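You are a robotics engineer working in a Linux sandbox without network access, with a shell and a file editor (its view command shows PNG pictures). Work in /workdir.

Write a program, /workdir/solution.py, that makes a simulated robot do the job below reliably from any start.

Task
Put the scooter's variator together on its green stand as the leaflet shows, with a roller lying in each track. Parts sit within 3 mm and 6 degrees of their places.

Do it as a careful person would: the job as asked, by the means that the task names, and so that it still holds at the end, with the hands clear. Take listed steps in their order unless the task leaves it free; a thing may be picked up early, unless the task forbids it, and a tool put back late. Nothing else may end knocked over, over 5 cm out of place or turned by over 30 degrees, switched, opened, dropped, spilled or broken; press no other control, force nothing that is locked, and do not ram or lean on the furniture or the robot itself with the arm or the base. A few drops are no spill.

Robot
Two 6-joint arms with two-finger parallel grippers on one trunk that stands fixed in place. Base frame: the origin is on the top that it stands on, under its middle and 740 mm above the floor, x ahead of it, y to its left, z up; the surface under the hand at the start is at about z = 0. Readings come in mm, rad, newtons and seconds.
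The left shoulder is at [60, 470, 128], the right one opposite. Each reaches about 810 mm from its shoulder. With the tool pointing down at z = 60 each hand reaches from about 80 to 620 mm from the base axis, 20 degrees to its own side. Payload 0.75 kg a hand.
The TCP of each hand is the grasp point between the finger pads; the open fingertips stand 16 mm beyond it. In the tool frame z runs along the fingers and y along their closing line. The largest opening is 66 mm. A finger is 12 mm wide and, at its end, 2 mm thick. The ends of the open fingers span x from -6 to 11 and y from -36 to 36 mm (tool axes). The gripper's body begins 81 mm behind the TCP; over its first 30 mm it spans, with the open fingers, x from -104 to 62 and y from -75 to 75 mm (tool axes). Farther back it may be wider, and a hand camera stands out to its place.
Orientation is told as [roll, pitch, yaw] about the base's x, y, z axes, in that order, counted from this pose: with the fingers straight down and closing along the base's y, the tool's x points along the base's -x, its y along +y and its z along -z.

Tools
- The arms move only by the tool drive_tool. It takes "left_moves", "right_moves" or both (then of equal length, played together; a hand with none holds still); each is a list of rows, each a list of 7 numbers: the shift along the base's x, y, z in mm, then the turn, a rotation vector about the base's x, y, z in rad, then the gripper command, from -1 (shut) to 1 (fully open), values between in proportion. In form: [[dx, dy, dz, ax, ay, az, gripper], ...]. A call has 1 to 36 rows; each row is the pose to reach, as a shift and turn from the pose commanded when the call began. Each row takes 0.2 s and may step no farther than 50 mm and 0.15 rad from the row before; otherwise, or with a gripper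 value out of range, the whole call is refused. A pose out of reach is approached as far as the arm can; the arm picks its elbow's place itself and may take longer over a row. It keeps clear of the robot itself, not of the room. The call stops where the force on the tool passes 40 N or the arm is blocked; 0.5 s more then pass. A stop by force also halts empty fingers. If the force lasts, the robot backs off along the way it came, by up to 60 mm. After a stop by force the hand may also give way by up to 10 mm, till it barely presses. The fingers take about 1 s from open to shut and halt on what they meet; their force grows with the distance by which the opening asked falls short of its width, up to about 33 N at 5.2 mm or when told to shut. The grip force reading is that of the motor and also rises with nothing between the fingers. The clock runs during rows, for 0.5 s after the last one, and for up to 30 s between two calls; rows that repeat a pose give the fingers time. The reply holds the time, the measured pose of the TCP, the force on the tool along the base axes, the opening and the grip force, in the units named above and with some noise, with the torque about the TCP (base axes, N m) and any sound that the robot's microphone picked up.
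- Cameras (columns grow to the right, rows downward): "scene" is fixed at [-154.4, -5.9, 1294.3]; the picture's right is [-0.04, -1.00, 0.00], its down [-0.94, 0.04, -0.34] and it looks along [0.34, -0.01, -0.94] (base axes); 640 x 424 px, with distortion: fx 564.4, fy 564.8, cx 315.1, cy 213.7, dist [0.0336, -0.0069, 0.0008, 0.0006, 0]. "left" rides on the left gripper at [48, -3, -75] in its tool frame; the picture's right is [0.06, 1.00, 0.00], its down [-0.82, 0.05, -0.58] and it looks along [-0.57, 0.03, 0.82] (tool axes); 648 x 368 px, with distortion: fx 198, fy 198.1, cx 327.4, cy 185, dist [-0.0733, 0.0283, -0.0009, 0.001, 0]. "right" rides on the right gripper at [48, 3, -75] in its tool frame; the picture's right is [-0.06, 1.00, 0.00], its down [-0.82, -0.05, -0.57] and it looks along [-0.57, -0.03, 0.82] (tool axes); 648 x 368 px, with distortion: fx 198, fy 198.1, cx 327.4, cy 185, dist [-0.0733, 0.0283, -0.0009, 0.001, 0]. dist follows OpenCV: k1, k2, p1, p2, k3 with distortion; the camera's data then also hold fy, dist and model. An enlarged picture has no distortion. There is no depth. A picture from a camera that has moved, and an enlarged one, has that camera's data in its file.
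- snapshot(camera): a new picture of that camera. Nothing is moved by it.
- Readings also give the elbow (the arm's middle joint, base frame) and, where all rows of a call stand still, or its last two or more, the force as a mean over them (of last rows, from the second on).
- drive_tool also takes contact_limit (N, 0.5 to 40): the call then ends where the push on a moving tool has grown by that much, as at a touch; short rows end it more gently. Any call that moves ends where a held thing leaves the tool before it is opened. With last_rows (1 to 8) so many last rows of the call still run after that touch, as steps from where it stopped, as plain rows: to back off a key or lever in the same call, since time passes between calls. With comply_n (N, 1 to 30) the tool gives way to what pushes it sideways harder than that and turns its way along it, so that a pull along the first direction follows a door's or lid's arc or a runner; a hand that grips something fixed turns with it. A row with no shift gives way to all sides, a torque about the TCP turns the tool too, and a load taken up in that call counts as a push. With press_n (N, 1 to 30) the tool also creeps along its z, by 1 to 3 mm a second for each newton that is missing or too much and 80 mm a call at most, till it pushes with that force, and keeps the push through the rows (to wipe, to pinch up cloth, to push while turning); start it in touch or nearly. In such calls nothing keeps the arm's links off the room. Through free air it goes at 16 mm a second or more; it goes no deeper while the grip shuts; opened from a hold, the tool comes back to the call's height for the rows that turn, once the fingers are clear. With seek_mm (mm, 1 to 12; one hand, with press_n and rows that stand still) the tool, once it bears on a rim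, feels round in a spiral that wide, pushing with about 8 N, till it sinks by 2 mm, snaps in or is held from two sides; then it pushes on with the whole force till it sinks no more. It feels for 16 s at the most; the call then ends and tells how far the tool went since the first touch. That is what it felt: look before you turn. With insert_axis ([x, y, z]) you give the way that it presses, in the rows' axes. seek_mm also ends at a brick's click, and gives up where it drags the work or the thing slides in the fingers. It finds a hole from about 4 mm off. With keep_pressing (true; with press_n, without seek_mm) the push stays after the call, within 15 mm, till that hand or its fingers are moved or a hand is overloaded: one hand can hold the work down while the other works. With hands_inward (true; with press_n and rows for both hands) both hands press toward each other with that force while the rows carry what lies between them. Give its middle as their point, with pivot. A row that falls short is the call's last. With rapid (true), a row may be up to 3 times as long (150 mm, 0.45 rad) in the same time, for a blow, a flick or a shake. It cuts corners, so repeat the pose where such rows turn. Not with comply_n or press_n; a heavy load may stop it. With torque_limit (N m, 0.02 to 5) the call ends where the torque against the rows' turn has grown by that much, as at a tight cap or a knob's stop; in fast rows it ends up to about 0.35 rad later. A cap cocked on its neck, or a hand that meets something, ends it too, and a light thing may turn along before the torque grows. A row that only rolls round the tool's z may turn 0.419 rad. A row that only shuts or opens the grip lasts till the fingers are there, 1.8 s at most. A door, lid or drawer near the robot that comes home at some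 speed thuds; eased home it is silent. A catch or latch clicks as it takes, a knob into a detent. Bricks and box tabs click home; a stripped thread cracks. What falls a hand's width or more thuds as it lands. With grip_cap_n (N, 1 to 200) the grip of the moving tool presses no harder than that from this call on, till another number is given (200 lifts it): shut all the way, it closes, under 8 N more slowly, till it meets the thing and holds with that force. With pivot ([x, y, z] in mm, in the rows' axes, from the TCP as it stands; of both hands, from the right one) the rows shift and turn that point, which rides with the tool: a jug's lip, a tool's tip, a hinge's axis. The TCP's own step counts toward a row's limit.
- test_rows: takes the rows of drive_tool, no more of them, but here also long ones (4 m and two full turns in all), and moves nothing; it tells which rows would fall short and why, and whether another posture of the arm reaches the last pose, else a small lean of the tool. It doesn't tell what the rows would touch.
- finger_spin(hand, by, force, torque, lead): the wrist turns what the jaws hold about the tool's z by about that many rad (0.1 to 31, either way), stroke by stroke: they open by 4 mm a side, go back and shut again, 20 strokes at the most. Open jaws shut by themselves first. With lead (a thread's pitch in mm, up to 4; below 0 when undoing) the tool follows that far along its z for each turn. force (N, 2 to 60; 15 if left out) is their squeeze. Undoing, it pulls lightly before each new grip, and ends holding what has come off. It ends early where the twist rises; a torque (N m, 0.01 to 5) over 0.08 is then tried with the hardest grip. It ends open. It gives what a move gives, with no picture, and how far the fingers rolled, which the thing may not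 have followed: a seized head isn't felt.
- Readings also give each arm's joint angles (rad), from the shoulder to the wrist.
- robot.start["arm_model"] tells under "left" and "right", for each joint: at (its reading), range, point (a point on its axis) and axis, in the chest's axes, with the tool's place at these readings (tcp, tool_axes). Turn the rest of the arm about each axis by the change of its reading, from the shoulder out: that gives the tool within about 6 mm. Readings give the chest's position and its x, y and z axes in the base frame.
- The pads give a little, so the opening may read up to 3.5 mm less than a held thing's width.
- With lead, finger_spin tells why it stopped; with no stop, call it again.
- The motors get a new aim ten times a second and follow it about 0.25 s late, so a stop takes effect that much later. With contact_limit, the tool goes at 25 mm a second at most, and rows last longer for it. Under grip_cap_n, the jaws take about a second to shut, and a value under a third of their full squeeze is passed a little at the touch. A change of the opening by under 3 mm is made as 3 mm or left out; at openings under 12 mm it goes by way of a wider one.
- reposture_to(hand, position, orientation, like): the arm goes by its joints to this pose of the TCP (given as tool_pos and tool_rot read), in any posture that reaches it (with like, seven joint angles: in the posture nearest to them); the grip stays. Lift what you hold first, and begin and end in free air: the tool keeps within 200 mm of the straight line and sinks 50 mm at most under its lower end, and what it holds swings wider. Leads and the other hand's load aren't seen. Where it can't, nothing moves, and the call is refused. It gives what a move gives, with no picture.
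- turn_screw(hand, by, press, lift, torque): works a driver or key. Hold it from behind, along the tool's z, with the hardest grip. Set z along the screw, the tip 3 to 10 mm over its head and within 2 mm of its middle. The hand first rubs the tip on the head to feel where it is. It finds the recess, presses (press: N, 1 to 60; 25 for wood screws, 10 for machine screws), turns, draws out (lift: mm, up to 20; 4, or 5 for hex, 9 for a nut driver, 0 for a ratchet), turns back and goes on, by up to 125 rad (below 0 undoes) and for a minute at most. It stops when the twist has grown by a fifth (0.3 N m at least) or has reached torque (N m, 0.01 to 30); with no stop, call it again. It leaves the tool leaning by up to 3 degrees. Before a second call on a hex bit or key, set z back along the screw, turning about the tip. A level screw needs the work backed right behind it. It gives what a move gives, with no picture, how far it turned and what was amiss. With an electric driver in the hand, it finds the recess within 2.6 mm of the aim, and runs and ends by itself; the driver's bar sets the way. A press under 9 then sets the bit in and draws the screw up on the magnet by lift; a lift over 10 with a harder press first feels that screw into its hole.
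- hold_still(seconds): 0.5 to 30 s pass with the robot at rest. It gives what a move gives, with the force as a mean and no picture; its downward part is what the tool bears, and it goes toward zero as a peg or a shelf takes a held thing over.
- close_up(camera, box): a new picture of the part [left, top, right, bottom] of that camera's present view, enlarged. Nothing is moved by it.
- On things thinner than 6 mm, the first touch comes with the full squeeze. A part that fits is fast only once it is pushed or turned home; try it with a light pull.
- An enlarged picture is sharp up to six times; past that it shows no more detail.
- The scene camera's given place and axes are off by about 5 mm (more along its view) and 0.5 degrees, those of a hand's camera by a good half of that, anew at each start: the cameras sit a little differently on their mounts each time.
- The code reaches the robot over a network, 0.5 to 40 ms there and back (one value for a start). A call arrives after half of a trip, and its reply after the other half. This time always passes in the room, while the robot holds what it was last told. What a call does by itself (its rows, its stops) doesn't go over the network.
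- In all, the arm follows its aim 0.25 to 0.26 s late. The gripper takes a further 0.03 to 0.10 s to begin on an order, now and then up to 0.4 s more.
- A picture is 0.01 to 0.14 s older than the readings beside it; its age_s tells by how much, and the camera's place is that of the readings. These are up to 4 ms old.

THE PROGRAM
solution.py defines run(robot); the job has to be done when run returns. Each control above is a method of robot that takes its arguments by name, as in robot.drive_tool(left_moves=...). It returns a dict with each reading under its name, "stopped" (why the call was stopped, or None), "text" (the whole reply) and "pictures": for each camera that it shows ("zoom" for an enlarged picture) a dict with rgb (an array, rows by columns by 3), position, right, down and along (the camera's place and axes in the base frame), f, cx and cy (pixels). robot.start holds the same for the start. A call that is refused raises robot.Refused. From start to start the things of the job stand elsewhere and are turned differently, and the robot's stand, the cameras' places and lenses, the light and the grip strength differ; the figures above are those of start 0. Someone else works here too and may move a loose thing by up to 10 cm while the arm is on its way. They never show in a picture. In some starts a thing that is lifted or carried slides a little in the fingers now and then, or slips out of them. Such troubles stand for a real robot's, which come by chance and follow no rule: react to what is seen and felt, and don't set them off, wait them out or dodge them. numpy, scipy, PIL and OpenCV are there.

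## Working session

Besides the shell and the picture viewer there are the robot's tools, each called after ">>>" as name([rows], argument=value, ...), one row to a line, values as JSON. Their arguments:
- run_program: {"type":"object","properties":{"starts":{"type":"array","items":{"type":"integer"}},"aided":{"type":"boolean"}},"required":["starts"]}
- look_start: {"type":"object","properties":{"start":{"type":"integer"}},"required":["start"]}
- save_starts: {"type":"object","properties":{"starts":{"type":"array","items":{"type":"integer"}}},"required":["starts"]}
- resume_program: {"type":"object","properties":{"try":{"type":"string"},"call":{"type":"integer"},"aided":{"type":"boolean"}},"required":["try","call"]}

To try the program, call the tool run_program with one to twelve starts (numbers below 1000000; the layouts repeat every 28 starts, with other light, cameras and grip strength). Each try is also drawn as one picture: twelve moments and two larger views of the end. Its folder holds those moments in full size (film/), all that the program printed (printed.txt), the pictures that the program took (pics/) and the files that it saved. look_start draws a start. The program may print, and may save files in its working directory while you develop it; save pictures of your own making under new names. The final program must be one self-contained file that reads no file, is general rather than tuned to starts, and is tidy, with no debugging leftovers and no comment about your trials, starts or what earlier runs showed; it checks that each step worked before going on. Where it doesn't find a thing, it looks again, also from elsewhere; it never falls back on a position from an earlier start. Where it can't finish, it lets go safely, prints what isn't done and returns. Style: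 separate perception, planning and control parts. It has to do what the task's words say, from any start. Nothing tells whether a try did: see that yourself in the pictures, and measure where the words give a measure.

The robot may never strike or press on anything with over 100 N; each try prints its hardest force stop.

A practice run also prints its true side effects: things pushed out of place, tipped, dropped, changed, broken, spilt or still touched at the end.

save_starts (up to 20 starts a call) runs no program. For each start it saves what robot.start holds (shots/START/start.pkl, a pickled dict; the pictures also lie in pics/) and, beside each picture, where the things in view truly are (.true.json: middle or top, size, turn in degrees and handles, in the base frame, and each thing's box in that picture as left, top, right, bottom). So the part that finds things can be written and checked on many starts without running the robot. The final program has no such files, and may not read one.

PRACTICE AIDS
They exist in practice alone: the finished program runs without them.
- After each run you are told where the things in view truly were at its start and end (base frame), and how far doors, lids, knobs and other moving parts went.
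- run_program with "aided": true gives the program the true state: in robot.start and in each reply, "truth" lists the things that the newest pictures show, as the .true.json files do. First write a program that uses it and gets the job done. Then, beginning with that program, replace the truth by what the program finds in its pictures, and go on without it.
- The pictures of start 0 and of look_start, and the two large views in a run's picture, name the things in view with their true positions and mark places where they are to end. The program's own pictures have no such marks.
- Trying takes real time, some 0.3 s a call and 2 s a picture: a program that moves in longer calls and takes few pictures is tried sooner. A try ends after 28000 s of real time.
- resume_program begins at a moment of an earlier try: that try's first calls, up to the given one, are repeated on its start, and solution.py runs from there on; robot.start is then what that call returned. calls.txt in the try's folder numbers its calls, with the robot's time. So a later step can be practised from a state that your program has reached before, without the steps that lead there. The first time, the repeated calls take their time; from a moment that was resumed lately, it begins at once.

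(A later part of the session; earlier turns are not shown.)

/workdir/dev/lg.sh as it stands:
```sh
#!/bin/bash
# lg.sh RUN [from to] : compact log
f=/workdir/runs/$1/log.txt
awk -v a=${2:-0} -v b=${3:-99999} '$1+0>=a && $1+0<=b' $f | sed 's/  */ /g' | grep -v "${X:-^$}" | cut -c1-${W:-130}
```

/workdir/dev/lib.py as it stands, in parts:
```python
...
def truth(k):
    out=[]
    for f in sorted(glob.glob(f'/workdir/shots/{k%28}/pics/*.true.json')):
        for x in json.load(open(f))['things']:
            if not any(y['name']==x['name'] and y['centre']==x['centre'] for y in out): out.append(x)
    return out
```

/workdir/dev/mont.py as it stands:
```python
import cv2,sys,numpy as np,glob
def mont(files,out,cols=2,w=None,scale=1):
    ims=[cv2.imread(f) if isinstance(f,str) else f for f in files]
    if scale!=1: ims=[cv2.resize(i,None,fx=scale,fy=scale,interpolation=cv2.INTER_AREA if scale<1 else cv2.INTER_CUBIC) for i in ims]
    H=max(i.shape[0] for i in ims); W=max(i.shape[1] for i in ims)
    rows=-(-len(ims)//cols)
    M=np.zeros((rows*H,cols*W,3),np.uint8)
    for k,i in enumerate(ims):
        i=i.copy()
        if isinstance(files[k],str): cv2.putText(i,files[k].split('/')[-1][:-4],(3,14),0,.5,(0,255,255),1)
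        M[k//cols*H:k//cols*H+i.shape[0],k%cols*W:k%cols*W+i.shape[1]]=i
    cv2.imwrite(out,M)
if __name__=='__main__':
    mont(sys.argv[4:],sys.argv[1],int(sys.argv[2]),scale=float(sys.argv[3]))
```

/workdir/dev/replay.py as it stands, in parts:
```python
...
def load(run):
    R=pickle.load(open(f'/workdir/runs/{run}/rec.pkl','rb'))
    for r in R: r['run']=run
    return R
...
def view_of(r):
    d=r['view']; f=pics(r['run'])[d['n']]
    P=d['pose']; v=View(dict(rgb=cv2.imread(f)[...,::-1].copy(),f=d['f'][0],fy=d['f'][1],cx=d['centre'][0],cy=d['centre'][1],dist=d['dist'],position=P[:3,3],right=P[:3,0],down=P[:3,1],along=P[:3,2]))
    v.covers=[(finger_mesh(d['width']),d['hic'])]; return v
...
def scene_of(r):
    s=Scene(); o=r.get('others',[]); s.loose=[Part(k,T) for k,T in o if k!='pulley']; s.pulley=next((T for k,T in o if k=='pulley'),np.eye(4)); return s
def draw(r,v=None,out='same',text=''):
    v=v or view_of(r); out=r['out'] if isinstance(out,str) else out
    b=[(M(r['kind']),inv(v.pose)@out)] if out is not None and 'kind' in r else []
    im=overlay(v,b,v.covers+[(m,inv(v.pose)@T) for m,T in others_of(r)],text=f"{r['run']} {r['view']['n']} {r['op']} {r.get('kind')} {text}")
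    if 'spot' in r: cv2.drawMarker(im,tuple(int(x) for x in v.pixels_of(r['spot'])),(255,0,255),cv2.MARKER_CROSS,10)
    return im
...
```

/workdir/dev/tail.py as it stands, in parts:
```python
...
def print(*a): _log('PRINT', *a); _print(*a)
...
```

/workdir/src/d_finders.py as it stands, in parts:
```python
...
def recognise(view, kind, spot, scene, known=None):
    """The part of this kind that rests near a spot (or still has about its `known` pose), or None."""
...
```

```bash
cd /workdir; cat src/i_arm.py; cat dev/tail.py dev/build.py dev/ed.py
```

```text
# ----------------------------------------------------------------------------------------------
# Control: one arm with soft, sticking joints, its fingers and its camera
# ----------------------------------------------------------------------------------------------

FULL_OPENING = 66.
BIAS_LIMITS = np.array([5, 15, 12, 6, 7, 6]) / 1000
SHOULDER, WRIST, TIPS = np.eye(6)[1], np.eye(6)[3:], np.zeros(3)


class Trouble(Exception):
    """A step did not work out."""


class Arm:
    """Moves the hand (origin midway between the fingertips) to true poses in the pulley's frame."""

    def __init__(self, robot, side, calibration):
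        self.robot, self.side, self.calibration = robot, side, calibration
        self.chain = calibration.chains[side]
        self.hand_in_camera = inv(calibration.mounts[side]) @ shift(5, 0, 13)
        self.lens = View(robot.start['pictures'][side])
        self.opening, self.bias, self.finger_score = FULL_OPENING, np.zeros(6), 0.5
        self.held = self.grasp = None
        self.note(robot.start)
        self.command = self.q + self.resistance(self.q)[0]

    def note(self, reply):
        self.q, self.width = self.chain.joints_of(reply), reply[self.side + '_width']

    def camera(self, q=None):
        return self.calibration.camera(self.side, self.q if q is None else q)

    def hand(self, q=None):
        return self.camera(q) @ self.hand_in_camera

    def shoulder(self):
        return apply(self.calibration.base, self.chain.points[1])

    def hub(self):
        """A point in free air from which the hand gets everywhere."""
        return apply(self.calibration.base, [260, np.sign(self.chain.points[1, 1]) * 130, 150])

    def rest(self):
        """Where the hand waits, out of the other's way."""
        return self.calibration.base @ pose(DOWN, [290, np.sign(self.chain.points[1, 1]) * 400, 220])

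    def joints_for(self, hand, near=None):
        """The joint readings at which the hand truly has this pose; None if it is out of reach."""
        offsets = self.calibration.offsets[self.side]
        tool = inv(self.calibration.base) @ hand @ inv(self.calibration.mounts[self.side] @ self.hand_in_camera)
        q = self.chain.upright_posture(tool) if near is None else self.chain.solve(tool, near + offsets)
        return None if q is None else q - offsets

    def posture(self, hand):
        """The joint readings for a pose that has been planned, or that lies close by the hand."""
        q = self.joints_for(hand)
        if q is None and np.linalg.norm((hand - self.hand())[:3, 3]) < 60:
            q = self.joints_for(hand, self.q)
        if q is None:
            raise Trouble(f"a pose is out of the {self.side} arm's reach")
        return q

    def resistance(self, q):
        """How far the command has to lead each joint: against its load, and against its friction."""
        levers = -self.chain.jacobian(q)[1][5] / 100
        load = np.array([0, 5.2, 0, 0, 0, 0]) - levers * [0, 5.2, 3.7, 6, 5.5, 0]
        friction = np.array([5.2, 0, 0, 3, 3.1, 6.5]) + np.abs(levers) * [0, 2.9, 3.05, 0, 0, 0]
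        return load / 1000 + self.bias, friction / 1000

    def learn(self, lag):
        self.bias = np.clip(self.bias + lag, -BIAS_LIMITS, BIAS_LIMITS)

    def rows_for(self, commands):
        """Rows for drive_tool through these joint commands, none too long, each with its command."""
        rows, last = [], self.command
        for command in commands:
            step = pose_step(inv(self.chain.forward(last)) @ self.chain.forward(command))
            count = int(1 + max(np.linalg.norm(step[:3]) / 0.145, np.linalg.norm(step[3:]) / 48))
            rows += [last + (command - last) * k / count for k in range(1, count + 1)]
            last = command
        return rows

    def moves_to(self, commands):
        origin, grip = self.chain.forward(self.command), float(np.clip(2 * self.opening / FULL_OPENING - 1, -1, 1))
        return {self.side + '_moves': [[*(tool[:3, 3] - origin[:3, 3]).tolist(), *rotvec(tool @ inv(origin)).tolist(), grip]
                                       for tool in map(self.chain.forward, commands)]}

    def send(self, commands):
        rows = self.rows_for(commands)
        for first in range(0, len(rows), 36):
            reply = self.robot.drive_tool(**self.moves_to(rows[first:first + 36]))
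            self.note(reply)
            self.command = rows[first:first + 36][-1]
            if reply['stopped']:
                self.command = self.q + self.resistance(self.q)[0]
                raise Trouble(f"the {self.side} arm was stopped: {reply['stopped']}")

    def follow(self, path):
        """Runs through these joint readings, one a row, and leaves each joint at rest in its play."""
        commands, last, lead = [], self.q, np.zeros(6)
        for q in path:
            load, friction = self.resistance(q)
            if np.abs(q - last).max() > 1e-6:
                lead = np.clip((q - last) / 0.0005, -1, 1) * (np.abs(q - last) > 0.0002)
            commands.append(q + load + lead * friction)
            last = q
        self.send(commands + [commands[-1], last + load])

    def line(self, start, goal, slow=0.):
        """Joint readings along a straight line between two sets of them; the last `slow` mm go slowly."""
        a, b = self.hand(start)[:3, 3], self.hand(goal)[:3, 3]
        length = max(np.linalg.norm(b - a), 1e-6)
        turn = 4 * max(np.linalg.norm(rotvec(inv(self.hand(q)) @ self.hand(q + (goal - start) / 4)))
                       for q in (start, (start + goal) / 2))
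        share = max(1 - slow / length, 0)
        fast, gentle = int(np.ceil(share * max(length / 38, turn / 0.125))), int(np.ceil(min(slow, length) / 3))
        path = []
        for t in np.r_[np.linspace(0, share, fast + 1)[1:], np.linspace(share, 1, gentle + 1)[1:]]:
            between = start + (goal - start) * t
            q = self.joints_for(pose(self.hand(between)[:3, :3], a + (b - a) * t), between)
            path.append(between if q is None or np.abs(q - between).max() > 0.7 else q)
        return path

    def path_through(self, goals, slow=0.):
        path = [self.q]
        for k, goal in enumerate(goals, 1):
            q = self.posture(goal)
            path += self.line(path[-1], q, slow if k == len(goals) else 0) + [q] * (k < len(goals))
        return path[1:]

    def accepts(self, *goals):
        """Whether the robot will let the hand pass through these poses."""
        path = self.path_through(goals)[::-1]
        reply = self.robot.test_rows(**self.moves_to(path[::len(path) // 36 + 1][::-1]))
        return not any('fall short' in key for key in reply)

    def go(self, *goals, slow=0.):
        """Moves along straight lines through these poses."""
        self.follow(self.path_through(goals, slow))
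        if np.linalg.norm(self.hand()[:3, 3] - goals[-1][:3, 3]) > 20:
            raise Trouble(f'the {self.side} hand did not get where it should')

    def come_down(self, *goals):
        """Ends a way with a slow descent in free air, and learns from it how far the joints sag."""
        above = raised(goals[-1], 12)
        self.go(*goals[:-1], above, goals[-1], slow=13)
        aim = self.posture(goals[-1])
        moved = np.abs(aim - self.posture(above)) > 0.006
        self.learn(0.5 * (aim - self.q) * moved)

    def height_over(self, goal, point):
        return (apply(self.hand(), point) - apply(goal, point))[2]

    def dipped(self, by):
        """The joint readings once the shoulder alone has lowered the hand by this much."""
        return self.q + SHOULDER * 0.01 * by / (self.hand() - self.hand(self.q + 0.01 * SHOULDER))[2, 3]

    def miss(self, goal, point, q):
        """How far a point that rides with the hand is from plumb over its place, and the turn lacking (mm at 30 mm)."""
        hand = self.hand(q)
        return np.r_[(apply(goal, point) - apply(hand, point))[:2], 30 * rotvec(goal @ inv(hand))[2]]

    def wrist_step(self, goal, point, q):
        """The change of the wrist's joints, which stick least, that makes up for the miss at these readings."""
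        miss = self.miss(goal, point, q)
        slopes = np.array([miss - self.miss(goal, point, q + 1e-4 * joint) for joint in WRIST]) / 1e-4
        return np.linalg.solve(slopes @ slopes.T + 20 * np.eye(3), slopes @ miss) @ WRIST

    def sway(self, q, swing, pace, count):
        """Sways the wrist ever less widely about these readings, which frees it, and a part, from friction."""
        load, friction = self.resistance(q)
        middle = q + load + SHOULDER * friction * (q[1] > self.q[1] + 0.001)
        offsets = [(1 - k / count) * np.sign(np.cos(k * pace + np.radians([-45, 45, 135]))) for k in range(count + 1)]
        self.send([middle + swing * (offset * [0.8, 1, 1.2]) @ WRIST for offset in offsets] + [q + load])

    def trim(self, goal, point, q):
        aim = self.q + self.wrist_step(goal, point, q)
        self.sway(aim, 0.017, np.pi, 10)
        self.learn(0.3 * np.clip(aim - self.q, -0.004, 0.004) * WRIST.sum(0))

    def align(self, goal, point, tolerance, over=0.):
        """Sets the hand `over` a goal so that a point that rides with it gets there by the shoulder alone."""
        for attempt in range(10):
            height = self.height_over(goal, point)
            q = self.dipped(height * (over > 0))
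            tilt, miss = angle_between(self.hand()[:3, 2], goal[:3, 2]), self.miss(goal, point, q)
            if np.linalg.norm(miss[:2]) > 4 or tilt > 0.04 or (over and not -3 < height - over < 5):
                self.come_down(raised(goal, over))
            elif np.linalg.norm(miss) > tolerance * (1 + attempt / 4):
                self.trim(goal, point, q)
            else:
                return
        raise Trouble(f'the {self.side} hand does not settle where it should')

    def dip(self, goal, point):
        """Lowers a point that rides with the hand by the shoulder alone, so that no other joint jerks it aside."""
        height = self.height_over(goal, point)
        self.follow(np.linspace(self.q, self.dipped(height), int(abs(height) / 2.5) + 2)[1:])

    def lower(self, goal, point):
        """Takes a point that rides with the hand slowly to its place, turning only in the arm's own plane."""
        axis = self.calibration.base[:3, :3] @ self.chain.frames(self.q)[2][1]
        hand = turned(self.hand(), rot(axis * (axis @ rotvec(goal @ inv(self.hand())))))
        self.go(shift(*(apply(goal, point) - apply(hand, point))) @ hand, slow=100)

    def touch_down(self, goal):
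        """Lowers the fingertips to a goal, urging them on if friction holds them a little short of it."""
        self.lower(goal, TIPS)
        short = self.height_over(goal, TIPS)
        if 1.8 < short < 5:
            self.dip(raised(goal, -0.6 * short), TIPS)

    def ease_in(self, goal, point):
        """Presses lightly and sways while a held part stands on an edge short of its goal; tells whether it is there."""
        for swing in (0.018, 0.027):
            height = self.height_over(goal, point)
            if height > 1.8:
                q = self.dipped(min(height, 4))
                self.sway(q + self.wrist_step(goal, point, self.dipped(1)), swing, np.pi / 2, 16)
                if 3.5 < self.height_over(goal, point) < height - 2:
                    self.lower(goal, point)
        return self.height_over(goal, point) < 1.8

    def lift(self, by):
        """Raises the hand by this much, or as nearly as the arm reaches."""
        goals = (raised(self.hand(), share * by) for share in (1, 0.7, 0.4))
        goal = next((goal for goal in goals if self.joints_for(goal) is not None), None)
        if goal is not None:
            self.go(goal)

    def jump(self, q):
        """Goes to these joint readings in free air by the robot's own way, which also makes the command known."""
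        q = q + self.resistance(q)[0]
        tool = self.chain.forward(q)
        angles = Rotation.from_matrix(tool[:3, :3] @ DOWN).as_euler('xyz')
        reply = self.robot.reposture_to(hand=self.side, position=tool[:3, 3].tolist(),
                                        orientation=angles.tolist(), like=np.insert(q, 2, 0).tolist())
        self.note(reply)
        self.command = q

    def back_off(self):
        """Gets the hand up into free air and the command known again."""
        if self.hand()[2, 3] < 125:
            self.lift(35)
        self.bias = np.zeros(6)
        self.jump(self.q)

    def load(self):
        return [self.held] if self.held else []

    def let_go(self, spare):
        """Opens the fingers by this much; gives the part where it is left."""
        part, self.held = Part(self.held.kind, self.hand() @ self.held.pose), None
        self.grip(self.grasp.width + spare)
        return part

    def grip(self, opening):
        self.opening = opening
        self.send([self.command])

    def look(self, point=None, radius=None):
        """An enlarged picture that shows `radius` mm round a point, or else the whole view."""
        camera, size = self.camera(), self.lens.size
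        if point is None:
            picture = self.robot.snapshot(camera=self.side)['pictures'][self.side]
        else:
            seen = apply(inv(camera), point)
            half = size / size[1] * np.clip(radius * self.lens.f[1] / max(seen[2], 1), size[1] / 12, size[1] / 2)
            middle = np.clip(self.lens.project(seen), half, size - half)
            box = np.round(np.r_[middle - half, middle + half]).astype(int).tolist()
            picture = self.robot.close_up(camera=self.side, box=box)['pictures']['zoom']
        view = View(picture)
        view.pose, view.covers = camera, [(finger_mesh(self.width), self.hand_in_camera)]
        return view

    def measure_fingers(self):
        if self.finger_score < 0.9:
            fit = find_fingers(self.look(self.hand()[:3, 3], 33), self.hand_in_camera, self.width)
            if fit.score > self.finger_score:
                self.hand_in_camera, self.finger_score = fit.pose, fit.score

    def look_at_held(self, others=()):
        """Notes how the part lies in the fingers now; tells whether it was seen there."""
        kind, place = self.held
        view = self.look(apply(self.hand(), place[:3, 3]), RADII[kind] + 6)
        place = find_held(view, kind, self.hand(), place, others) if self.width > 5 else None
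        if place is not None:
            self.held = Part(kind, place)
        return place is not None


# ================= DEV TAIL =================
import time as _t, pickle as _p, traceback as _tb, sys as _sys
np.set_printoptions(precision=2, suppress=True, linewidth=220)
_LOG = {'t0': _t.time(), 'n': 0, 'time': 0, 'rec': []}
def _log(*a):
    with open('log.txt', 'a') as f: f.write('%3d %5.0f ' % (_LOG['n'], _LOG['time']) + ' '.join(str(x) for x in a) + '\n')
class _Spy:
    def __init__(s, r): s._r = r; s.start = r.start; s.Refused = r.Refused
    def __getattr__(s, n):
        f = getattr(s._r, n)
        def g(**k):
            _LOG['n'] += 1
            r = f(**k)
            _LOG['time'] = r.get('time_s', _LOG['time']); _LOG['last'] = r
            if r.get('stopped'): _log('STOPPED', r['stopped'])
            if n == 'test_rows' and 'every row is in reach' not in r['text']: _log('test_rows', r['text'].split('(')[-1][:90].replace('\n', ' | '))
            snd = [l for l in r.get('text', '').split('\n') if 'sound' in l.lower() or 'heard' in l.lower()]
            if snd: _log('SOUND', snd)
            return r
        return g
def _vw(v): return dict(n=v.n, pose=v.pose, f=v.f, centre=v.centre, dist=v.dist, width=v.width, hic=v.covers[0][1])
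def _wrap(owner, name, after):
    f = getattr(owner, name) if isinstance(owner, type) else owner[name]
    def g(*a, **k):
        r = f(*a, **k); after(r, *a, **k); return r
    setattr(owner, name, g) if isinstance(owner, type) else owner.__setitem__(name, g)
def _f(v, n=1): return '(' + ','.join('%.*f' % (n, x) for x in v) + ')'
def _d(a): return np.degrees(a)
def _parts(o): return [(next((k for k, m in MESHES.items() if m is b[0]), 'pulley'), b[1]) for b in o]
def _look(v, arm, *a): v.n = _LOG['n']; v.width = arm.width; _LOG['view'] = v
_wrap(Arm, 'look', _look)
def _rec(r, v, kind, spot, scene, known=None):
    _LOG['rec'].append(dict(op='rec', view=_vw(v), kind=kind, spot=spot, known=known, out=r and r.pose, others=_parts(scene.bodies())))
    _log('rec' if known is None else 'hov', kind, _f(spot, 0), '->', None if r is None else (_f(r.pose[:3, 3]) + ' z' + _f(r.pose[:3, 2]) + ' yaw %.0f' % _d(heading(r.pose[:, 0]))), 'fit %.2f %d col %.2f' % _LOG['fit'])
_wrap(globals(), 'recognise', _rec)
_wrap(globals(), 'is_part', lambda r, c, fit: _LOG.__setitem__('fit', (fit.score, fit.count, c) if fit else (0, 0, 0)))
def _held(r, v, kind, hand, exp, others):
    _LOG['rec'].append(dict(op='held', view=_vw(v), kind=kind, hand=hand, exp=exp, out=None if r is None else hand @ r))
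    _log('held' + '@' * bool(others), kind, None if r is None else ('d' + _f(r[:3, 3] - exp[:3, 3]) + ' turn' + _f(_d(rotvec(r @ inv(exp))))), 'w', v.width, 'best %.2f' % max(_LOG['m'][-(2 if kind == 'roller' else 6):]))
_wrap(globals(), 'find_held', _held)
_wrap(globals(), 'match', lambda r, *a, **k: (_LOG.setdefault('m', []).append(r.score), _LOG.__setitem__('mf', r), _LOG.setdefault('mfs', []).append(r)))
def _seated(r, v, seat, others):
    f = max(_LOG['mfs'][-2:], key=lambda f: f.score); _LOG['rec'].append(dict(op='seat', view=_vw(v), kind=seat.kind, seat=seat.pose, out=f.pose, ok=r, others=_parts(others)))
    _log('seat', seat.kind, r, _f(pose_step(inv(seat.pose) @ f.pose)[3:]), _f(_d(rotvec(inv(seat.pose) @ f.pose))), 'best %.2f n %d' % (f.score, f.count))
_wrap(globals(), 'is_seated', _seated)
_wrap(globals(), 'find_stuck', lambda r, v, seat, o: _log('stuck', r and (_f(pose_step(inv(seat.pose) @ r.pose)[3:]), _f(_d(rotvec(inv(seat.pose) @ r.pose)))), _LOG['fit']))
def _leaf(r, v): _LOG['rec'].append(dict(op='leaf', view=_vw(v), out=r)); _log('leaflet', None if r is None else (r[:2, 3], _d(rotvec(r))[2]))
_wrap(globals(), 'find_leaflet', _leaf)
_wrap(globals(), 'find_fingers', lambda r, *a: _log('fingers %.2f' % r.score, inv(r.pose)[:3, 3]))
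def _sight(r, job, arm, v, fit):
    _LOG['rec'].append(dict(op='sight', view=_vw(v), kind='pulley', out=fit.pose))
    res = job.calibration.misfit(*job.calibration.sightings[-1])[0] * Calibration.NOISE if r else None
    _log('sight', arm.side, r, '%.2f %d' % (fit.score, fit.count), 'miss', apply(fit.pose, [0, 0, 60]) - [0, 0, 60], _d(rotvec(fit.pose)), 'left', None if res is None else res[3:])
_wrap(Scout, 'take_sighting', _sight)
def _fp(r, job, arm):
    f = _LOG['mf']; _LOG['rec'].append(dict(op='sight', view=_vw(_LOG['view']), kind='pulley', out=f.pose))
    _log(' pulley', _f(job.scene.pulley[:3, 3]), '%.1f' % _d(heading(job.scene.pulley[:, 0])), '%.2f %d' % (f.score, f.count))
_wrap(Scout, 'follow_pulley', _fp)
def _plan(r, job, part, seat):
    p = r[0]; _log('PLAN', part.kind, p.arm.side, 'lean %.0f open %.0f cost %.2f' % (_d(p.grasp.lean), p.grasp.opening, p.grasp.cost), 'tips', _f(p.grasp.hand[:3, 3], 0), 'spot', p.spot is not None and _f(p.spot, 0), 'way', len(r[1]))
_wrap(Job, 'choose_plan', _plan)
_wrap(Arm, 'come_down', lambda r, arm, *g: _log(' down', _f(arm.hand()[:3, 3] - g[-1][:3, 3]), 'bias', _f(arm.bias * 1000, 0)))
def _st(name): return lambda r, arm, g, p, *a: _log(' ' + name, _f(apply(arm.hand(), p) - apply(g, p)), 'z %.1f' % arm.hand()[2, 3], 'F', _f(_LOG['last'][arm.side + '_force'], 0))
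_wrap(Arm, 'align', lambda r, arm, g, p, tol, over=0: _log(' align', _f(arm.miss(g, p, arm.dipped(arm.height_over(g, p) * (over > 0)))), '%.1f' % arm.height_over(g, p), _f(_d(rotvec(arm.hand() @ inv(g))))))
_wrap(Arm, 'trim', lambda r, arm, g, p, q: _log(' trim', _f(arm.miss(g, p, np.r_[q[:3], arm.q[3:]]), 2)))
_wrap(Arm, 'lower', _st('lower')); _wrap(Arm, 'dip', _st('dip'))
def _sw(r, arm, q, swing, pace, count):
    if pace < 3: _log(' SWAY', swing, 'z %.1f' % arm.hand()[2, 3], _f((arm.hand() - arm.hand(q))[:3, 3]))
_wrap(Arm, 'sway', _sw)
_wrap(Job, 'push_home', lambda r, job, arm, seat, rel: _log(' HOME', seat.kind, r))
_wrap(Arm, 'send', lambda r, arm, c: _LOG.setdefault('sends', []).append((_LOG['n'], arm.side, np.array(c), arm.q, arm.bias.copy(), np.r_[_LOG['last'][arm.side + '_moment'], _LOG['last'][arm.side + '_force']])))
_wrap(Arm, 'grip', lambda r, arm, o: _log(' grip %.1f -> %.1f' % (o, arm.width)))
_print = print
def print(*a): _log('PRINT', *a); _print(*a)
_run = run
def run(robot):
    try: _run(_Spy(robot))
    except Exception: _log(_tb.format_exc()); _print(_tb.format_exc()[-700:])
    _p.dump(_LOG['rec'], open('rec.pkl', 'wb')); _p.dump(_LOG.get('sends'), open('sends.pkl', 'wb')); _log('END real %.0f' % (_t.time() - _LOG['t0']))
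import glob,sys
src='\n\n'.join(open(f).read().rstrip('\n')+'\n' for f in sorted(glob.glob('/workdir/src/*.py')))
if 'final' not in sys.argv: src+=open('/workdir/dev/tail.py').read()
for a in sys.argv[1:]:
    if a.endswith('.py'): src+=open(a).read()
open('/workdir/solution.py','w').write(src); compile(src,'solution.py','exec'); print(src.count('\n'),'lines')
def sub(f,a,b,n=1):
    f='/workdir/'+f; s=open(f).read(); assert s.count(a)>=1,(f,a[:60]); open(f,'w').write(s.replace(a,b,n))
def cut(f,start,end,new):
    f='/workdir/'+f; s=open(f).read(); i=s.index(start); j=s.index(end,i) if end else len(s); open(f,'w').write(s[:i]+new+s[j:])
```

```bash
cd /workdir; X='trim\|down\|align\|lower\|dip\|grip' dev/lg.sh 021_start98 0 130 | head -90
```

```text
 4 2 sight right True 0.70 791 miss [ 325.97 -132.29 -2.74] [0.23 0.66 1.7 ] left [-0. 0. 0.01]
 7 6 sight right True 0.86 654 miss [-0.48 2.55 0.43] [-0.75 -1.09 0.31] left [ 0.02 -0.06 0. ]
 8 6 fingers 0.98 [ 45.64 5.1 -92.24]
 11 10 sight right True 0.82 725 miss [1.19 0.83 0.47] [ 0.04 -0.01 -0.14] left [-0.17 -0.11 -0.16]
 12 10 test_rows 1 is at the shoulder); short by 2.0 mm and 1.815 rad; another posture of the arm reaches t
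 12 10 leaflet (array([198., -64.]), np.float64(3.199999999999998))
 16 13 rec plate (122,87,20) -> None fit 0.15 664 col 0.00
 16 13 rec boss (122,87,20) -> None fit 0.30 225 col 0.00
 17 13 rec plate (-130,39,20) -> None fit 0.17 566 col 0.00
 17 13 rec boss (-130,39,20) -> None fit 0.29 194 col 0.00
 18 13 rec plate (234,159,20) -> None fit 0.38 563 col 0.00
 18 13 rec boss (234,159,20) -> None fit 0.39 217 col 0.00
 19 13 rec roller (-47,275,14) -> (-45.0,274.4,18.4) z(-0.9,0.4,-0.0) yaw -29 fit 0.57 333 col 0.94
 20 13 rec roller (-9,191,14) -> (-10.4,193.6,17.8) z(1.0,0.0,-0.0) yaw 176 fit 0.68 345 col 0.96
 21 13 rec roller (14,288,14) -> (16.8,284.6,17.5) z(-0.6,0.8,0.0) yaw 136 fit 0.57 344 col 0.98
 22 13 rec roller (-141,43,14) -> (-143.0,47.0,8.9) z(0.9,0.4,0.0) yaw 21 fit 0.63 342 col 0.98
 23 13 rec roller (-135,199,14) -> (-140.0,201.8,8.7) z(0.0,1.0,-0.0) yaw -89 fit 0.63 375 col 0.93
 24 13 rec roller (-192,215,14) -> None fit 0.62 227 col 0.00
 24 13 rec boss (-192,215,14) -> None fit 0.54 150 col 0.00
 25 13 rec collar (-195,216,14) -> None fit 0.45 178 col 0.00
 25 13 rec boss (-195,216,14) -> None fit 0.52 144 col 0.00
 26 13 rec slide (131,90,14) -> (125.5,88.8,16.2) z(-0.0,-0.0,1.0) yaw -38 fit 0.79 271 col 0.96
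 27 13 rec slide (112,365,14) -> (117.2,383.1,7.2) z(0.0,-0.0,1.0) yaw -119 fit 0.73 197 col 0.76
 28 13 rec slide (182,21,14) -> None fit 0.40 135 col 0.00
 28 13 rec boss (182,21,14) -> None fit 0.27 288 col 0.00
 29 13 rec slide (8,299,14) -> None fit 0.58 104 col 0.50
 29 13 rec boss (8,299,14) -> None fit 0.36 341 col 0.00
 30 13 rec slide (-75,197,14) -> None fit 0.32 191 col 0.00
 30 13 rec boss (-75,197,14) -> None fit 0.18 340 col 0.00
 31 13 rec boss (181,53,30) -> None fit 0.36 228 col 0.00
 35 19 rec plate (-165,-135,20) -> None fit 0.24 503 col 0.00
 35 19 rec boss (-165,-135,20) -> (-168.9,-132.3,19.2) z(-0.0,-0.0,1.0) yaw -2 fit 0.74 236 col 0.80
 36 19 rec roller (86,-153,14) -> None fit 0.29 317 col 0.00
 37 19 rec collar (95,-165,14) -> (85.9,-161.6,14.2) z(0.0,-0.0,1.0) yaw 2 fit 0.80 357 col 0.93
 38 19 rec slide (192,-148,14) -> None fit 0.35 178 col 0.00
 39 19 rec slide (-74,137,14) -> None fit 0.40 195 col 0.00
 40 19 rec slide (-74,123,14) -> None fit 0.40 194 col 0.00
 44 22 rec plate (-232,-301,20) -> None fit 0.08 387 col 0.00
 45 22 rec plate (-28,-213,20) -> None fit 0.79 757 col 0.00
 46 22 rec slide (-7,-214,14) -> None fit 0.44 249 col 0.00
 47 22 rec slide (-9,-248,14) -> None fit 0.55 246 col 0.00
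 48 22 rec slide (-158,-322,14) -> None fit 0.34 115 col 0.00
 49 22 rec slide (-158,-310,14) -> None fit 0.28 173 col 0.00
 50 22 rec slide (-37,-197,14) -> None fit 0.72 254 col 0.00
 51 22 rec slide (-58,-77,14) -> None fit 0.51 196 col 0.00
 55 32 sight left True 0.72 626 miss [ 1.98 -11.99 11.4 ] [-3.07 1.52 4.51] left [0. 0.02 0.01]
 56 32 fingers 0.89 [ 44.76 -5.92 -89.43]
 59 34 sight left True 0.72 523 miss [ 1.94 -0.52 1.02] [-0.17 0.26 0.18] left [-0.08 0.02 -0.04]
 60 34 fingers 0.80 [ 44.73 -6.39 -89.41]
 64 36 rec roller (-193,226,14) -> (-198.8,226.7,8.9) z(0.3,1.0,0.1) yaw 66 fit 0.54 352 col 0.91
 65 36 rec slide (150,256,14) -> None fit 0.59 211 col 0.64
 69 39 rec plate (-228,490,20) -> None fit 0.23 234 col 0.00
 70 39 rec slide (-217,497,14) -> None fit 0.59 71 col 0.00
 75 47 rec plate (238,166,20) -> None fit 0.38 570 col 0.00
 76 47 rec slide (111,369,14) -> (117.3,383.6,7.3) z(0.0,0.0,-1.0) yaw -120 fit 0.87 114 col 0.75
 77 47 rec slide (182,18,14) -> None fit 0.39 131 col 0.00
 81 50 rec slide (192,-154,14) -> None fit 0.35 171 col 0.00
 82 50 rec slide (-74,138,14) -> None fit 0.39 194 col 0.00
 86 53 rec plate (-231,-302,20) -> None fit 0.10 347 col 0.00
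 87 53 rec plate (-31,-214,20) -> None fit 0.77 731 col 0.00
 88 53 rec slide (-8,-212,14) -> None fit 0.54 175 col 0.00
 89 53 rec slide (-9,-247,14) -> None fit 0.56 130 col 0.00
 90 53 rec slide (-158,-318,14) -> None fit 0.32 152 col 0.00
 91 53 rec slide (-202,-320,14) -> None fit 0.25 107 col 0.00
 92 53 rec slide (-38,-195,14) -> None fit 0.70 250 col 0.00
 97 63 rec slide (151,255,14) -> None fit 0.58 179 col 0.67
101 65 rec plate (-224,490,20) -> None fit 0.24 256 col 0.00
102 65 rec slide (-215,498,14) -> None fit 0.71 50 col 0.00
107 72 rec plate (31,-225,20) -> None fit 0.16 242 col 0.00
108 72 rec slide (29,-224,14) -> None fit 0.33 79 col 0.00
109 72 rec slide (196,-224,14) -> None fit 0.32 209 col 0.00
110 72 rec slide (25,-322,14) -> None fit 0.20 96 col 0.00
111 72 rec slide (45,-323,14) -> None fit 0.15 182 col 0.00
115 78 rec plate (-21,-207,20) -> None fit 0.75 307 col 0.00
116 78 rec plate (-289,-251,20) -> None fit 0.16 589 col 0.00
117 78 rec plate (-33,-79,20) -> None fit 0.20 552 col 0.00
118 78 rec plate (-141,21,20) -> None fit 0.17 568 col 0.00
119 78 rec slide (-8,-212,14) -> None fit 0.38 209 col 0.00
120 78 rec slide (-37,-196,14) -> None fit 0.42 201 col 0.00
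121 78 rec slide (-141,26,14) -> (-142.1,44.7,5.6) z(0.4,-0.9,0.0) yaw 26 fit 0.52 159 col 0.91
122 78 rec slide (-55,-227,14) -> None fit 0.40 71 col 0.00
123 78 rec slide (-325,-307,14) -> None fit 0.56 121 col 0.00
127 85 rec plate (136,-297,20) -> None fit 0.15 519 col 0.00
128 85 rec slide (22,-206,14) -> None fit 0.49 129 col 0.63
129 85 rec slide (145,-299,14) -> None fit 0.34 223 col 0.00
130 85 rec slide (139,-313,14) -> None fit 0.26 227 col 0.00
```

```bash
cd /workdir; cat dev/replay.py dev/t_rerec.py dev/lib.py; ls runs/021_start98 | head -20; ls runs/021_start98/pics | wc -l
```

```text
from lib import *
import sys,os
def load(run):
    R=pickle.load(open(f'/workdir/runs/{run}/rec.pkl','rb'))
    for r in R: r['run']=run
    return R
import functools
@functools.lru_cache(None)
def pics(run):
    calls=[int(l.split()[0]) for l in open(f'/workdir/runs/{run}/calls.txt') if l.split()[-1] in('close_up','snapshot')]
    fs=sorted((f for f in glob.glob(f'/workdir/runs/{run}/pics/*.png') if not os.path.basename(f).startswith('000')),key=lambda f:int(os.path.basename(f).split('_')[0]))
    assert len(fs)==len(calls),(len(fs),len(calls))
    return dict(zip(calls,fs))
def view_of(r):
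    d=r['view']; f=pics(r['run'])[d['n']]
    P=d['pose']; v=View(dict(rgb=cv2.imread(f)[...,::-1].copy(),f=d['f'][0],fy=d['f'][1],cx=d['centre'][0],cy=d['centre'][1],dist=d['dist'],position=P[:3,3],right=P[:3,0],down=P[:3,1],along=P[:3,2]))
    v.covers=[(finger_mesh(d['width']),d['hic'])]; return v
def M(kind): return PULLEY if kind=='pulley' else MESHES[kind]
def others_of(r): return [(M(k),T) for k,T in r.get('others',[])]
def scene_of(r):
    s=Scene(); o=r.get('others',[]); s.loose=[Part(k,T) for k,T in o if k!='pulley']; s.pulley=next((T for k,T in o if k=='pulley'),np.eye(4)); return s
def draw(r,v=None,out='same',text=''):
    v=v or view_of(r); out=r['out'] if isinstance(out,str) else out
    b=[(M(r['kind']),inv(v.pose)@out)] if out is not None and 'kind' in r else []
    im=overlay(v,b,v.covers+[(m,inv(v.pose)@T) for m,T in others_of(r)],text=f"{r['run']} {r['view']['n']} {r['op']} {r.get('kind')} {text}")
    if 'spot' in r: cv2.drawMarker(im,tuple(int(x) for x in v.pixels_of(r['spot'])),(255,0,255),cv2.MARKER_CROSS,10)
    return im
if __name__=='__main__':
    ims=[]
    for a in sys.argv[1:]:
        run,ns=a.split(':'); R=load(run)
        for n in map(int,ns.split(',')):
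            rs=[r for r in R if r['view']['n']==n]; r=next((r for r in rs if r['out'] is not None),rs[0]); ims.append(draw(r))
    mont(ims,'/tmp/a.png',3,scale=0.8)
from replay import *
import lib
KN={'pulley boss':'boss','roller weight':'roller','slide piece':'slide','thrust collar':'collar','ramp plate':'plate'}
last={}
_ip=lib.is_part
def ip(c,f): last['c'],last['f']=c,f; return _ip(c,f)
lib.is_part=ip
ims=[]; quiet='-q' in sys.argv
for run in [a for a in sys.argv[1:] if a[0]!='-']:
    k=int(run.split('start')[1]); tr=truth(k); C=np.array([x for x in tr if x['name']=='variator pulley'][0]['centre'])*[1,1,0]
    tr=[(KN[x['name']],np.array(x['centre'])-C) for x in tr if x['name'] in KN]
    for r in load(run):
        if r['op']!='rec': continue
        v=view_of(r); t=time.time(); p=recognise(v,r['kind'],r['spot'],scene_of(r),r['known']); t=time.time()-t
        d=min(np.linalg.norm((c-r['spot'])[:2]) for kk,c in tr if kk==r['kind']); exp=d<(25 if r['kind'] in('boss','plate') else 13) or r['known'] is not None
        f=last['f']; s=f"{run} {r['view']['n']} {r['kind']} {'H' if r['known'] is not None else ' '} exp {int(exp)} got {int(p is not None)} sc {f.score if f else 0:.2f} n {f.count if f else 0} col {last['c']:.2f} t {t:.1f}"
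        if exp!=(p is not None): s+=' <<<<'; ims.append(draw(r,v,f.pose if f else None,'%.2f %.2f'%(f.score if f else 0,last['c'])))
        if exp!=(p is not None) or (not quiet and (exp or last['c']>0)): print(s,'' if p is None else p.pose[:3,3])
if ims: mont(ims[:15],'/tmp/a.png',3,scale=0.7)
import glob as _g
for _f in sorted(_g.glob('/workdir/src/*.py')):
    exec(compile(open(_f).read(),_f,'exec'),globals())
import pickle,json,glob,time
np.set_printoptions(precision=2,suppress=True,linewidth=200)
def overlay(view,bodies,covers=(),scale=1,gamma=0.7,cols=((0,0,255),(255,255,0),(255,0,255),(0,255,0),(0,255,255)),text=None):
    im=((view.rgb[...,::-1]/255.)**gamma*255).astype(np.uint8)
    im=cv2.resize(im,None,fx=scale,fy=scale,interpolation=cv2.INTER_CUBIC)
    for k,(m,T) in enumerate(bodies):
        P,_=edge_samples(view,m,T,[b for j,b in enumerate(bodies) if j!=k]+list(covers),count=300)
        if not len(P): continue
        for u in (view.project(apply(T,P))+.5)*scale-.5:
            cv2.circle(im,tuple(int(x) for x in np.round(u*8)),6 if scale>1 else 3,cols[k%len(cols)],-1,cv2.LINE_AA,3)
    if text: cv2.putText(im,text,(3,im.shape[0]-6),0,.5,(0,255,255),1)
    return im
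from mont import mont
def truth(k):
    out=[]
    for f in sorted(glob.glob(f'/workdir/shots/{k%28}/pics/*.true.json')):
        for x in json.load(open(f))['things']:
            if not any(y['name']==x['name'] and y['centre']==x['centre'] for y in out): out.append(x)
    return out
calls.txt
film
film.png
log.txt
pics
printed.txt
rec.pkl
sends.pkl
solution.py
1534
```

```bash
cd /workdir/dev; OMP_NUM_THREADS=1 python replay.py 021_start98:45,87,115,65,97,121; grep -n "seat plate\|seat collar\|PRINT" ../runs/021_start98/log.txt | cut -c1-150
```

```text
674:1482  1841 PRINT No loose plate is in sight.
676:1487  1846 seat plate True (0.4,-0.2,2.2) (0.9,1.9,-1.1) best 0.60 n 878
699:1509  1874 seat collar False (-1.0,-0.6,-6.9) (0.3,4.4,0.5) best 0.52 n 899
702:1514  1877 seat collar False (0.0,-0.0,-1.5) (-4.1,-5.5,-0.5) best 0.45 n 881
704:1518  1881 seat collar False (0.6,-0.4,-4.4) (0.9,0.8,-1.7) best 0.37 n 847
706:1522  1887 seat collar False (-1.1,0.4,-2.2) (-3.2,-1.4,-1.2) best 0.39 n 730
708:1522  1887 PRINT Setback: a collar is not seen in its seat
718:1591  1974 PRINT No loose collar is in sight.
720:1596  1978 seat collar False (-0.3,-0.6,-1.5) (-13.6,4.6,1.4) best 0.46 n 882
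722:1600  1982 seat collar False (1.1,-0.3,-2.7) (1.3,-2.4,-0.7) best 0.34 n 862
724:1604  1988 seat collar False (-1.4,-0.0,-3.1) (-3.6,-0.3,0.6) best 0.40 n 731
726:1604  1988 PRINT Setback: a collar is not seen in its seat
737:1674  2075 PRINT No loose collar is in sight.
739:1679  2080 seat collar True (-0.4,0.5,-2.1) (-2.2,-2.5,1.2) best 0.45 n 809
740:1680  2083 PRINT The variator is put together.
```

View /tmp/a.png

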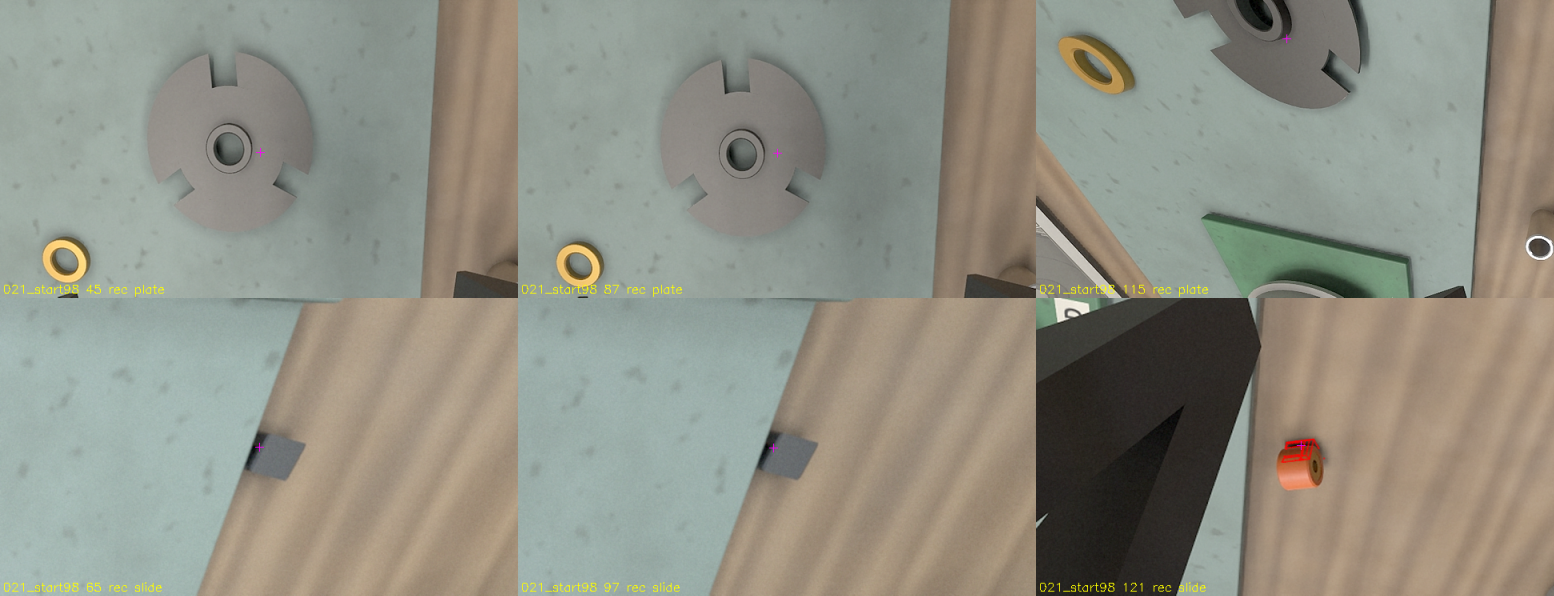

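```bash
cd /workdir; grep -n "PRINT" runs/021_start102/log.txt | cut -c1-120; grep -n "PRINT" runs/021_start109/log.txt | cut -c1-120; grep -n "PRINT" runs/021_start105/log.txt runs/021_start86/log.txt | cut -c1-140
```

```text
209:220   292 PRINT Setback: a slide is not where it was
210:226   299 PRINT Setback: there is no free way for the right hand
211:231   304 PRINT Setback: there is no free way for the right hand
212:236   309 PRINT Setback: there is no free way for the right hand
213:241   313 PRINT Setback: there is no free way for the right hand
214:246   318 PRINT Setback: there is no free way for the right hand
215:247   319 PRINT Setback: there is no free way for the right hand
216:247   319 PRINT Not done; still to be fitted: slide, slide, slide, plate, collar
222:249   255 PRINT Setback: a roller looks different each time
292:320   312 PRINT Setback: there is no way to take a roller
551:596   770 PRINT Setback: the pulley is not where it was
566:618   802 PRINT Setback: the pulley is not where it was
619:673   890 PRINT Setback: the plate does not go in
671:723   974 PRINT Setback: the plate does not go in
686:741  1002 PRINT Setback: the pulley is not where it was
741:798  1096 PRINT Setback: the plate does not go in
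745:805  1109 PRINT Not done; still to be fitted: plate, collar
runs/021_start105/log.txt:232:249   365 PRINT Setback: a roller is not in the hand as it should be
runs/021_start105/log.txt:314:328   513 PRINT Setback: the slide does not go in
runs/021_start105/log.txt:344:360   560 PRINT Setback: a slide is not where it was
runs/021_start105/log.txt:482:507   794 PRINT The variator is put together.
runs/021_start86/log.txt:189:199   262 PRINT Setback: the fingers do not get round a roller
runs/021_start86/log.txt:389:405   598 PRINT The variator is put together.
```

```bash
cd /workdir; X='trim' dev/lg.sh 021_start102 208 250; grep "slide" runs/021_start102/log.txt | grep -v None | cut -c1-140 | head; grep leaflet runs/021_start102/log.txt; cd dev; python -c "
from lib import *
for x in truth(102): print(x['name'],x['centre'],x.get('size'),x.get('turn'))" | grep -i "slide\|pulley\|leaf\|card"
```

```text
208 279 down (-0.6,-1.7,0.5) bias (0,1,0,1,-4,1)
209 279 held roller d(-0.1,-0.0,0.2) turn(0.1,-0.5,-0.2) w 13.0 best 0.82
210 279 pulley (-0.0,0.3,0.3) -0.0 0.78 309
211 283 align (-0.5,0.2,0.1) 6.4 (0.3,-0.4,-0.2)
212 284 dip (0.4,-0.4,-0.0) z 59.3 F (-1,-1,0)
213 284 held@ roller d(0.0,-0.0,0.0) turn(0.4,-2.9,0.2) w 13.0 best 0.87
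213 284 HOME roller True
214 286 grip 16.4 -> 16.1
216 287 pulley (0.0,0.3,0.1) -0.0 0.76 407
217 287 seat roller True (0.7,0.7,-0.3) (-0.5,0.1,0.1) best 0.93 n 382
218 287 PLAN slide right lean 0 open 22 cost 0.37 tips (169,94,4) spot (-6,-125,9) way 1
219 292 down (1.7,1.0,-0.8) bias (0,1,0,2,1,0)
220 292 hov slide (169,94,6) -> None fit 0.83 466 col 0.42
220 292 PRINT Setback: a slide is not where it was
226 299 PRINT Setback: there is no free way for the right hand
231 304 PRINT Setback: there is no free way for the right hand
236 309 PRINT Setback: there is no free way for the right hand
241 313 PRINT Setback: there is no free way for the right hand
246 318 PRINT Setback: there is no free way for the right hand
247 319 PRINT Setback: there is no free way for the right hand
247 319 PRINT Not done; still to be fitted: slide, slide, slide, plate, collar
247 319 END real 299
 25    13 rec slide (150,180,14) -> (149.7,180.6,12.6) z(0.0,-0.0,1.0) yaw -153 fit 0.84 275 col 0.92
 27    13 rec slide (40,241,14) -> (40.3,245.3,16.3) z(-0.0,-0.0,1.0) yaw 85 fit 0.83 277 col 0.98
 28    13 rec slide (157,93,14) -> (168.8,93.6,6.0) z(1.0,-0.0,0.0) yaw 2 fit 0.69 174 col 0.92
218   287 PLAN slide right lean 0 open 22 cost 0.37 tips (169,94,4) spot (-6,-125,9) way 1
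220   292 PRINT Setback: a slide is not where it was
247   319 PRINT Not done; still to be fitted: slide, slide, slide, plate, collar
 12    10 leaflet (array([189.,  -7.]), np.float64(-3.2000000000000015))
pulley boss [214.0, -93.0, 28.0] [21.0, 21.0, 38.0] None
slide piece [492.0, -86.0, 6.0] [12.0, 11.0, 15.0] None
slide piece [470.0, -1.0, 17.0] [12.0, 11.0, 15.0] None
slide piece [363.0, 65.0, 17.0] [12.0, 11.0, 15.0] None
variator pulley [325.0, -180.0, 47.0] [150.0, 140.0, 75.0] None
leaflet [611.0, -193.0, 133.0] [420.0, 193.0, 265.0] None
```

```bash
cd /workdir/dev; OMP_NUM_THREADS=1 python - <<'E'
from replay import *
R=load('021_start102'); ims=[]
import lib
last={}
_ip=lib.is_part
def ip(c,f): last['c'],last['f']=c,f; return _ip(c,f)
for n in (25,28,220):
    r=[r for r in R if r['view']['n']==n][0]; v=view_of(r)
    lib.is_part=ip; lib.recognise(v,r['kind'],r['spot'],scene_of(r),r['known']); ims.append(draw(r,v,last['f'].pose)); print(last['f'].pose)
mont(ims,'/tmp/a.png',3,scale=0.8)
E
ls ../runs/021_start102/film | head -20
```

```text
[[ -0.89   0.46   0.01 149.66]
 [ -0.46  -0.89  -0.01 180.57]
 [ -0.    -0.02   1.    12.58]
 [  0.     0.     0.     1.  ]]
[[  0.04   0.04   1.   168.84]
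 [  0.     1.    -0.04  93.61]
 [ -1.     0.     0.04   5.96]
 [  0.     0.     0.     1.  ]]
[[ -0.     0.05   1.   168.2 ]
 [ -0.     1.    -0.05  90.76]
 [ -1.    -0.    -0.     6.52]
 [  0.     0.     0.     1.  ]]
00_0s.png
01_19s.png
02_47s.png
03_68s.png
04_88s.png
05_109s.png
06_135s.png
07_161s.png
08_194s.png
09_229s.png
10_286s.png
11_319s.png
```

View /tmp/a.png

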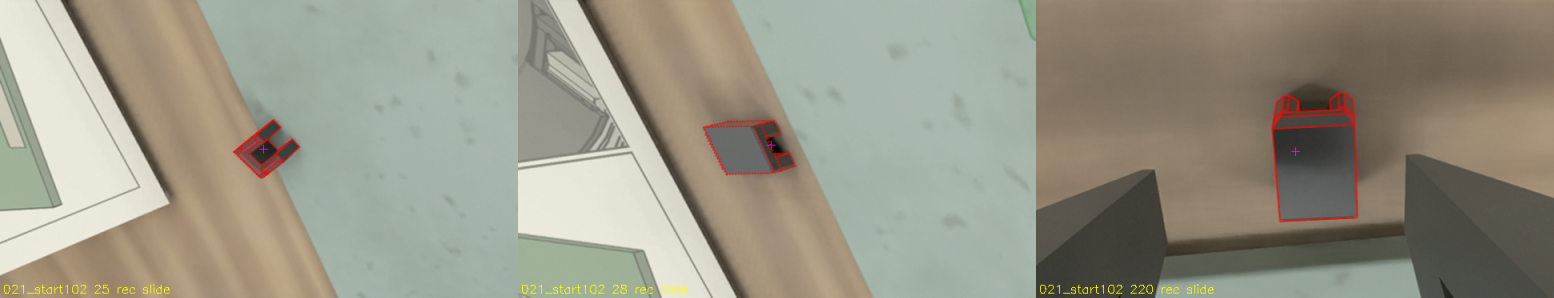

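```bash
cd /workdir/dev; cat t_plan.py; sed -n 215,250p ../runs/021_start102/calls.txt | cut -c1-100
```

```text
from lib import *
import sys
KN={'pulley boss':'boss','roller weight':'roller','slide piece':'slide','thrust collar':'collar','ramp plate':'plate'}
def parts_of(k):
    tr=truth(k); C=np.array([x for x in tr if x['name']=='variator pulley'][0]['centre'])*[1,1,0]; out=[]
    for x in tr:
        if x['name'] not in KN: continue
        kind=KN[x['name']]; c=np.array(x['centre'],float)-C; yaw=np.radians(x['yaw']); h=x['foot_top_z']
        if kind=='roller': R=np.eye(3) if h[1]-h[0]<15 else rot_z(yaw+np.pi/2)@ON_SIDE
        elif kind=='plate': R=np.eye(3); c[2]=17
        elif x['tilt']>45: R=rot_z(np.random.rand()*6.28 if kind=='slide' else 0)@ON_SIDE
        else: R=rot_z(yaw)
        out.append(Part(kind,pose(R,c)))
    return C,out
def leaf(k,C):
    lf=[x for x in truth(k) if x['name']=='leaflet']
    return pose(rot_z(np.radians(lf[0]['yaw']+90)),np.array(lf[0]['centre'])*[1,1,0]-C)@shift(-96.5) if lf else shift(185,-20)
class Fake:
    def __init__(s,k): s.start=pickle.load(open(f'/workdir/shots/{k}/start.pkl','rb'))
def setup(k):
    C,parts=parts_of(k); job=Job(Fake(k)); cal=job.calibration; cal.rough_base=shift(*-C); cal.adopt(cal.errors); job.scene.loose=parts; job.scene.leaflet=leaf(k,C)
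    for a in job.arms: a.q=a.joints_for(a.rest()); a.width=20; a.accepts=lambda *g,a=a: a.path_through(g) is not None
    def use(arm):
        for b in job.arms:
            if b is not arm: b.q=b.joints_for(b.rest())
    job.use=use
    return C,job
def chain(job,C,part,idx):
    s=''
    for n in range(6):
        try: plan,w=job.choose_plan(part,job.scene.seat(idx))
        except Trouble as e: job.scene.forget(part); return s+f' FAIL({part.kind}{(part.pose[:3,3]+C).round()} up{part.pose[:3,2].round(1)})'
        a=plan.arm; g=plan.grasp; job.scene.forget(part); held=inv(g.hand)@part.pose; a.q=a.posture(raised(plan.hover,29*(plan.spot is not None)))
        s+=f" {part.kind[0] if plan.spot is None else a.side[0].upper()}{'%+.0f'%np.degrees(g.lean) if g.lean else ''}{'n'*int(g.opening-g.width<8)}{'*'*(len(w)>3)}"
        if plan.spot is None: job.scene.seated.add(idx); return s
        part=Part(part.kind,raised(plan.hover,-10)@held); job.scene.loose.append(part)
    job.scene.forget(part); return s+' LOOP'
if __name__=='__main__':
  for k in map(int,sys.argv[1:]):
    C,job=setup(k); s=f'{k}:'; t=time.time()
    job.scene.loose=[Part(p.kind,shift(*np.random.randn(3)*[1,1,.7])@p.pose) for p in job.scene.loose]
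    for idx,seat in enumerate(SEATS):
        c=[p for p in job.scene.loose if p.kind==seat.kind]
        s+=chain(job,C,min(c,key=lambda p: np.linalg.norm((p.pose[:3,3]-job.arms[0].shoulder())[:2])),idx) if c else ' NONE'
    print(s,'| %.0fs'%(time.time()-t),flush=True)
215 287.4 s drive_tool
216 287.4 s close_up
217 287.5 s close_up
218 288.7 s test_rows
219 292.5 s drive_tool
220 292.5 s close_up
221 294.7 s drive_tool
222 295.4 s reposture_to
223 296.4 s reposture_to
224 297.4 s reposture_to
225 298.4 s reposture_to
226 299.2 s reposture_to
227 300.1 s reposture_to
228 301.2 s reposture_to
229 302.1 s reposture_to
230 303.0 s reposture_to
231 304.0 s reposture_to
232 304.9 s reposture_to
233 305.9 s reposture_to
234 306.9 s reposture_to
235 307.8 s reposture_to
236 308.7 s reposture_to
237 309.7 s reposture_to
238 310.6 s reposture_to
239 311.5 s reposture_to
240 312.5 s reposture_to
241 313.4 s reposture_to
242 314.4 s reposture_to
243 315.4 s reposture_to
244 316.4 s reposture_to
245 317.3 s reposture_to
246 318.2 s reposture_to
247 319.1 s reposture_to
```

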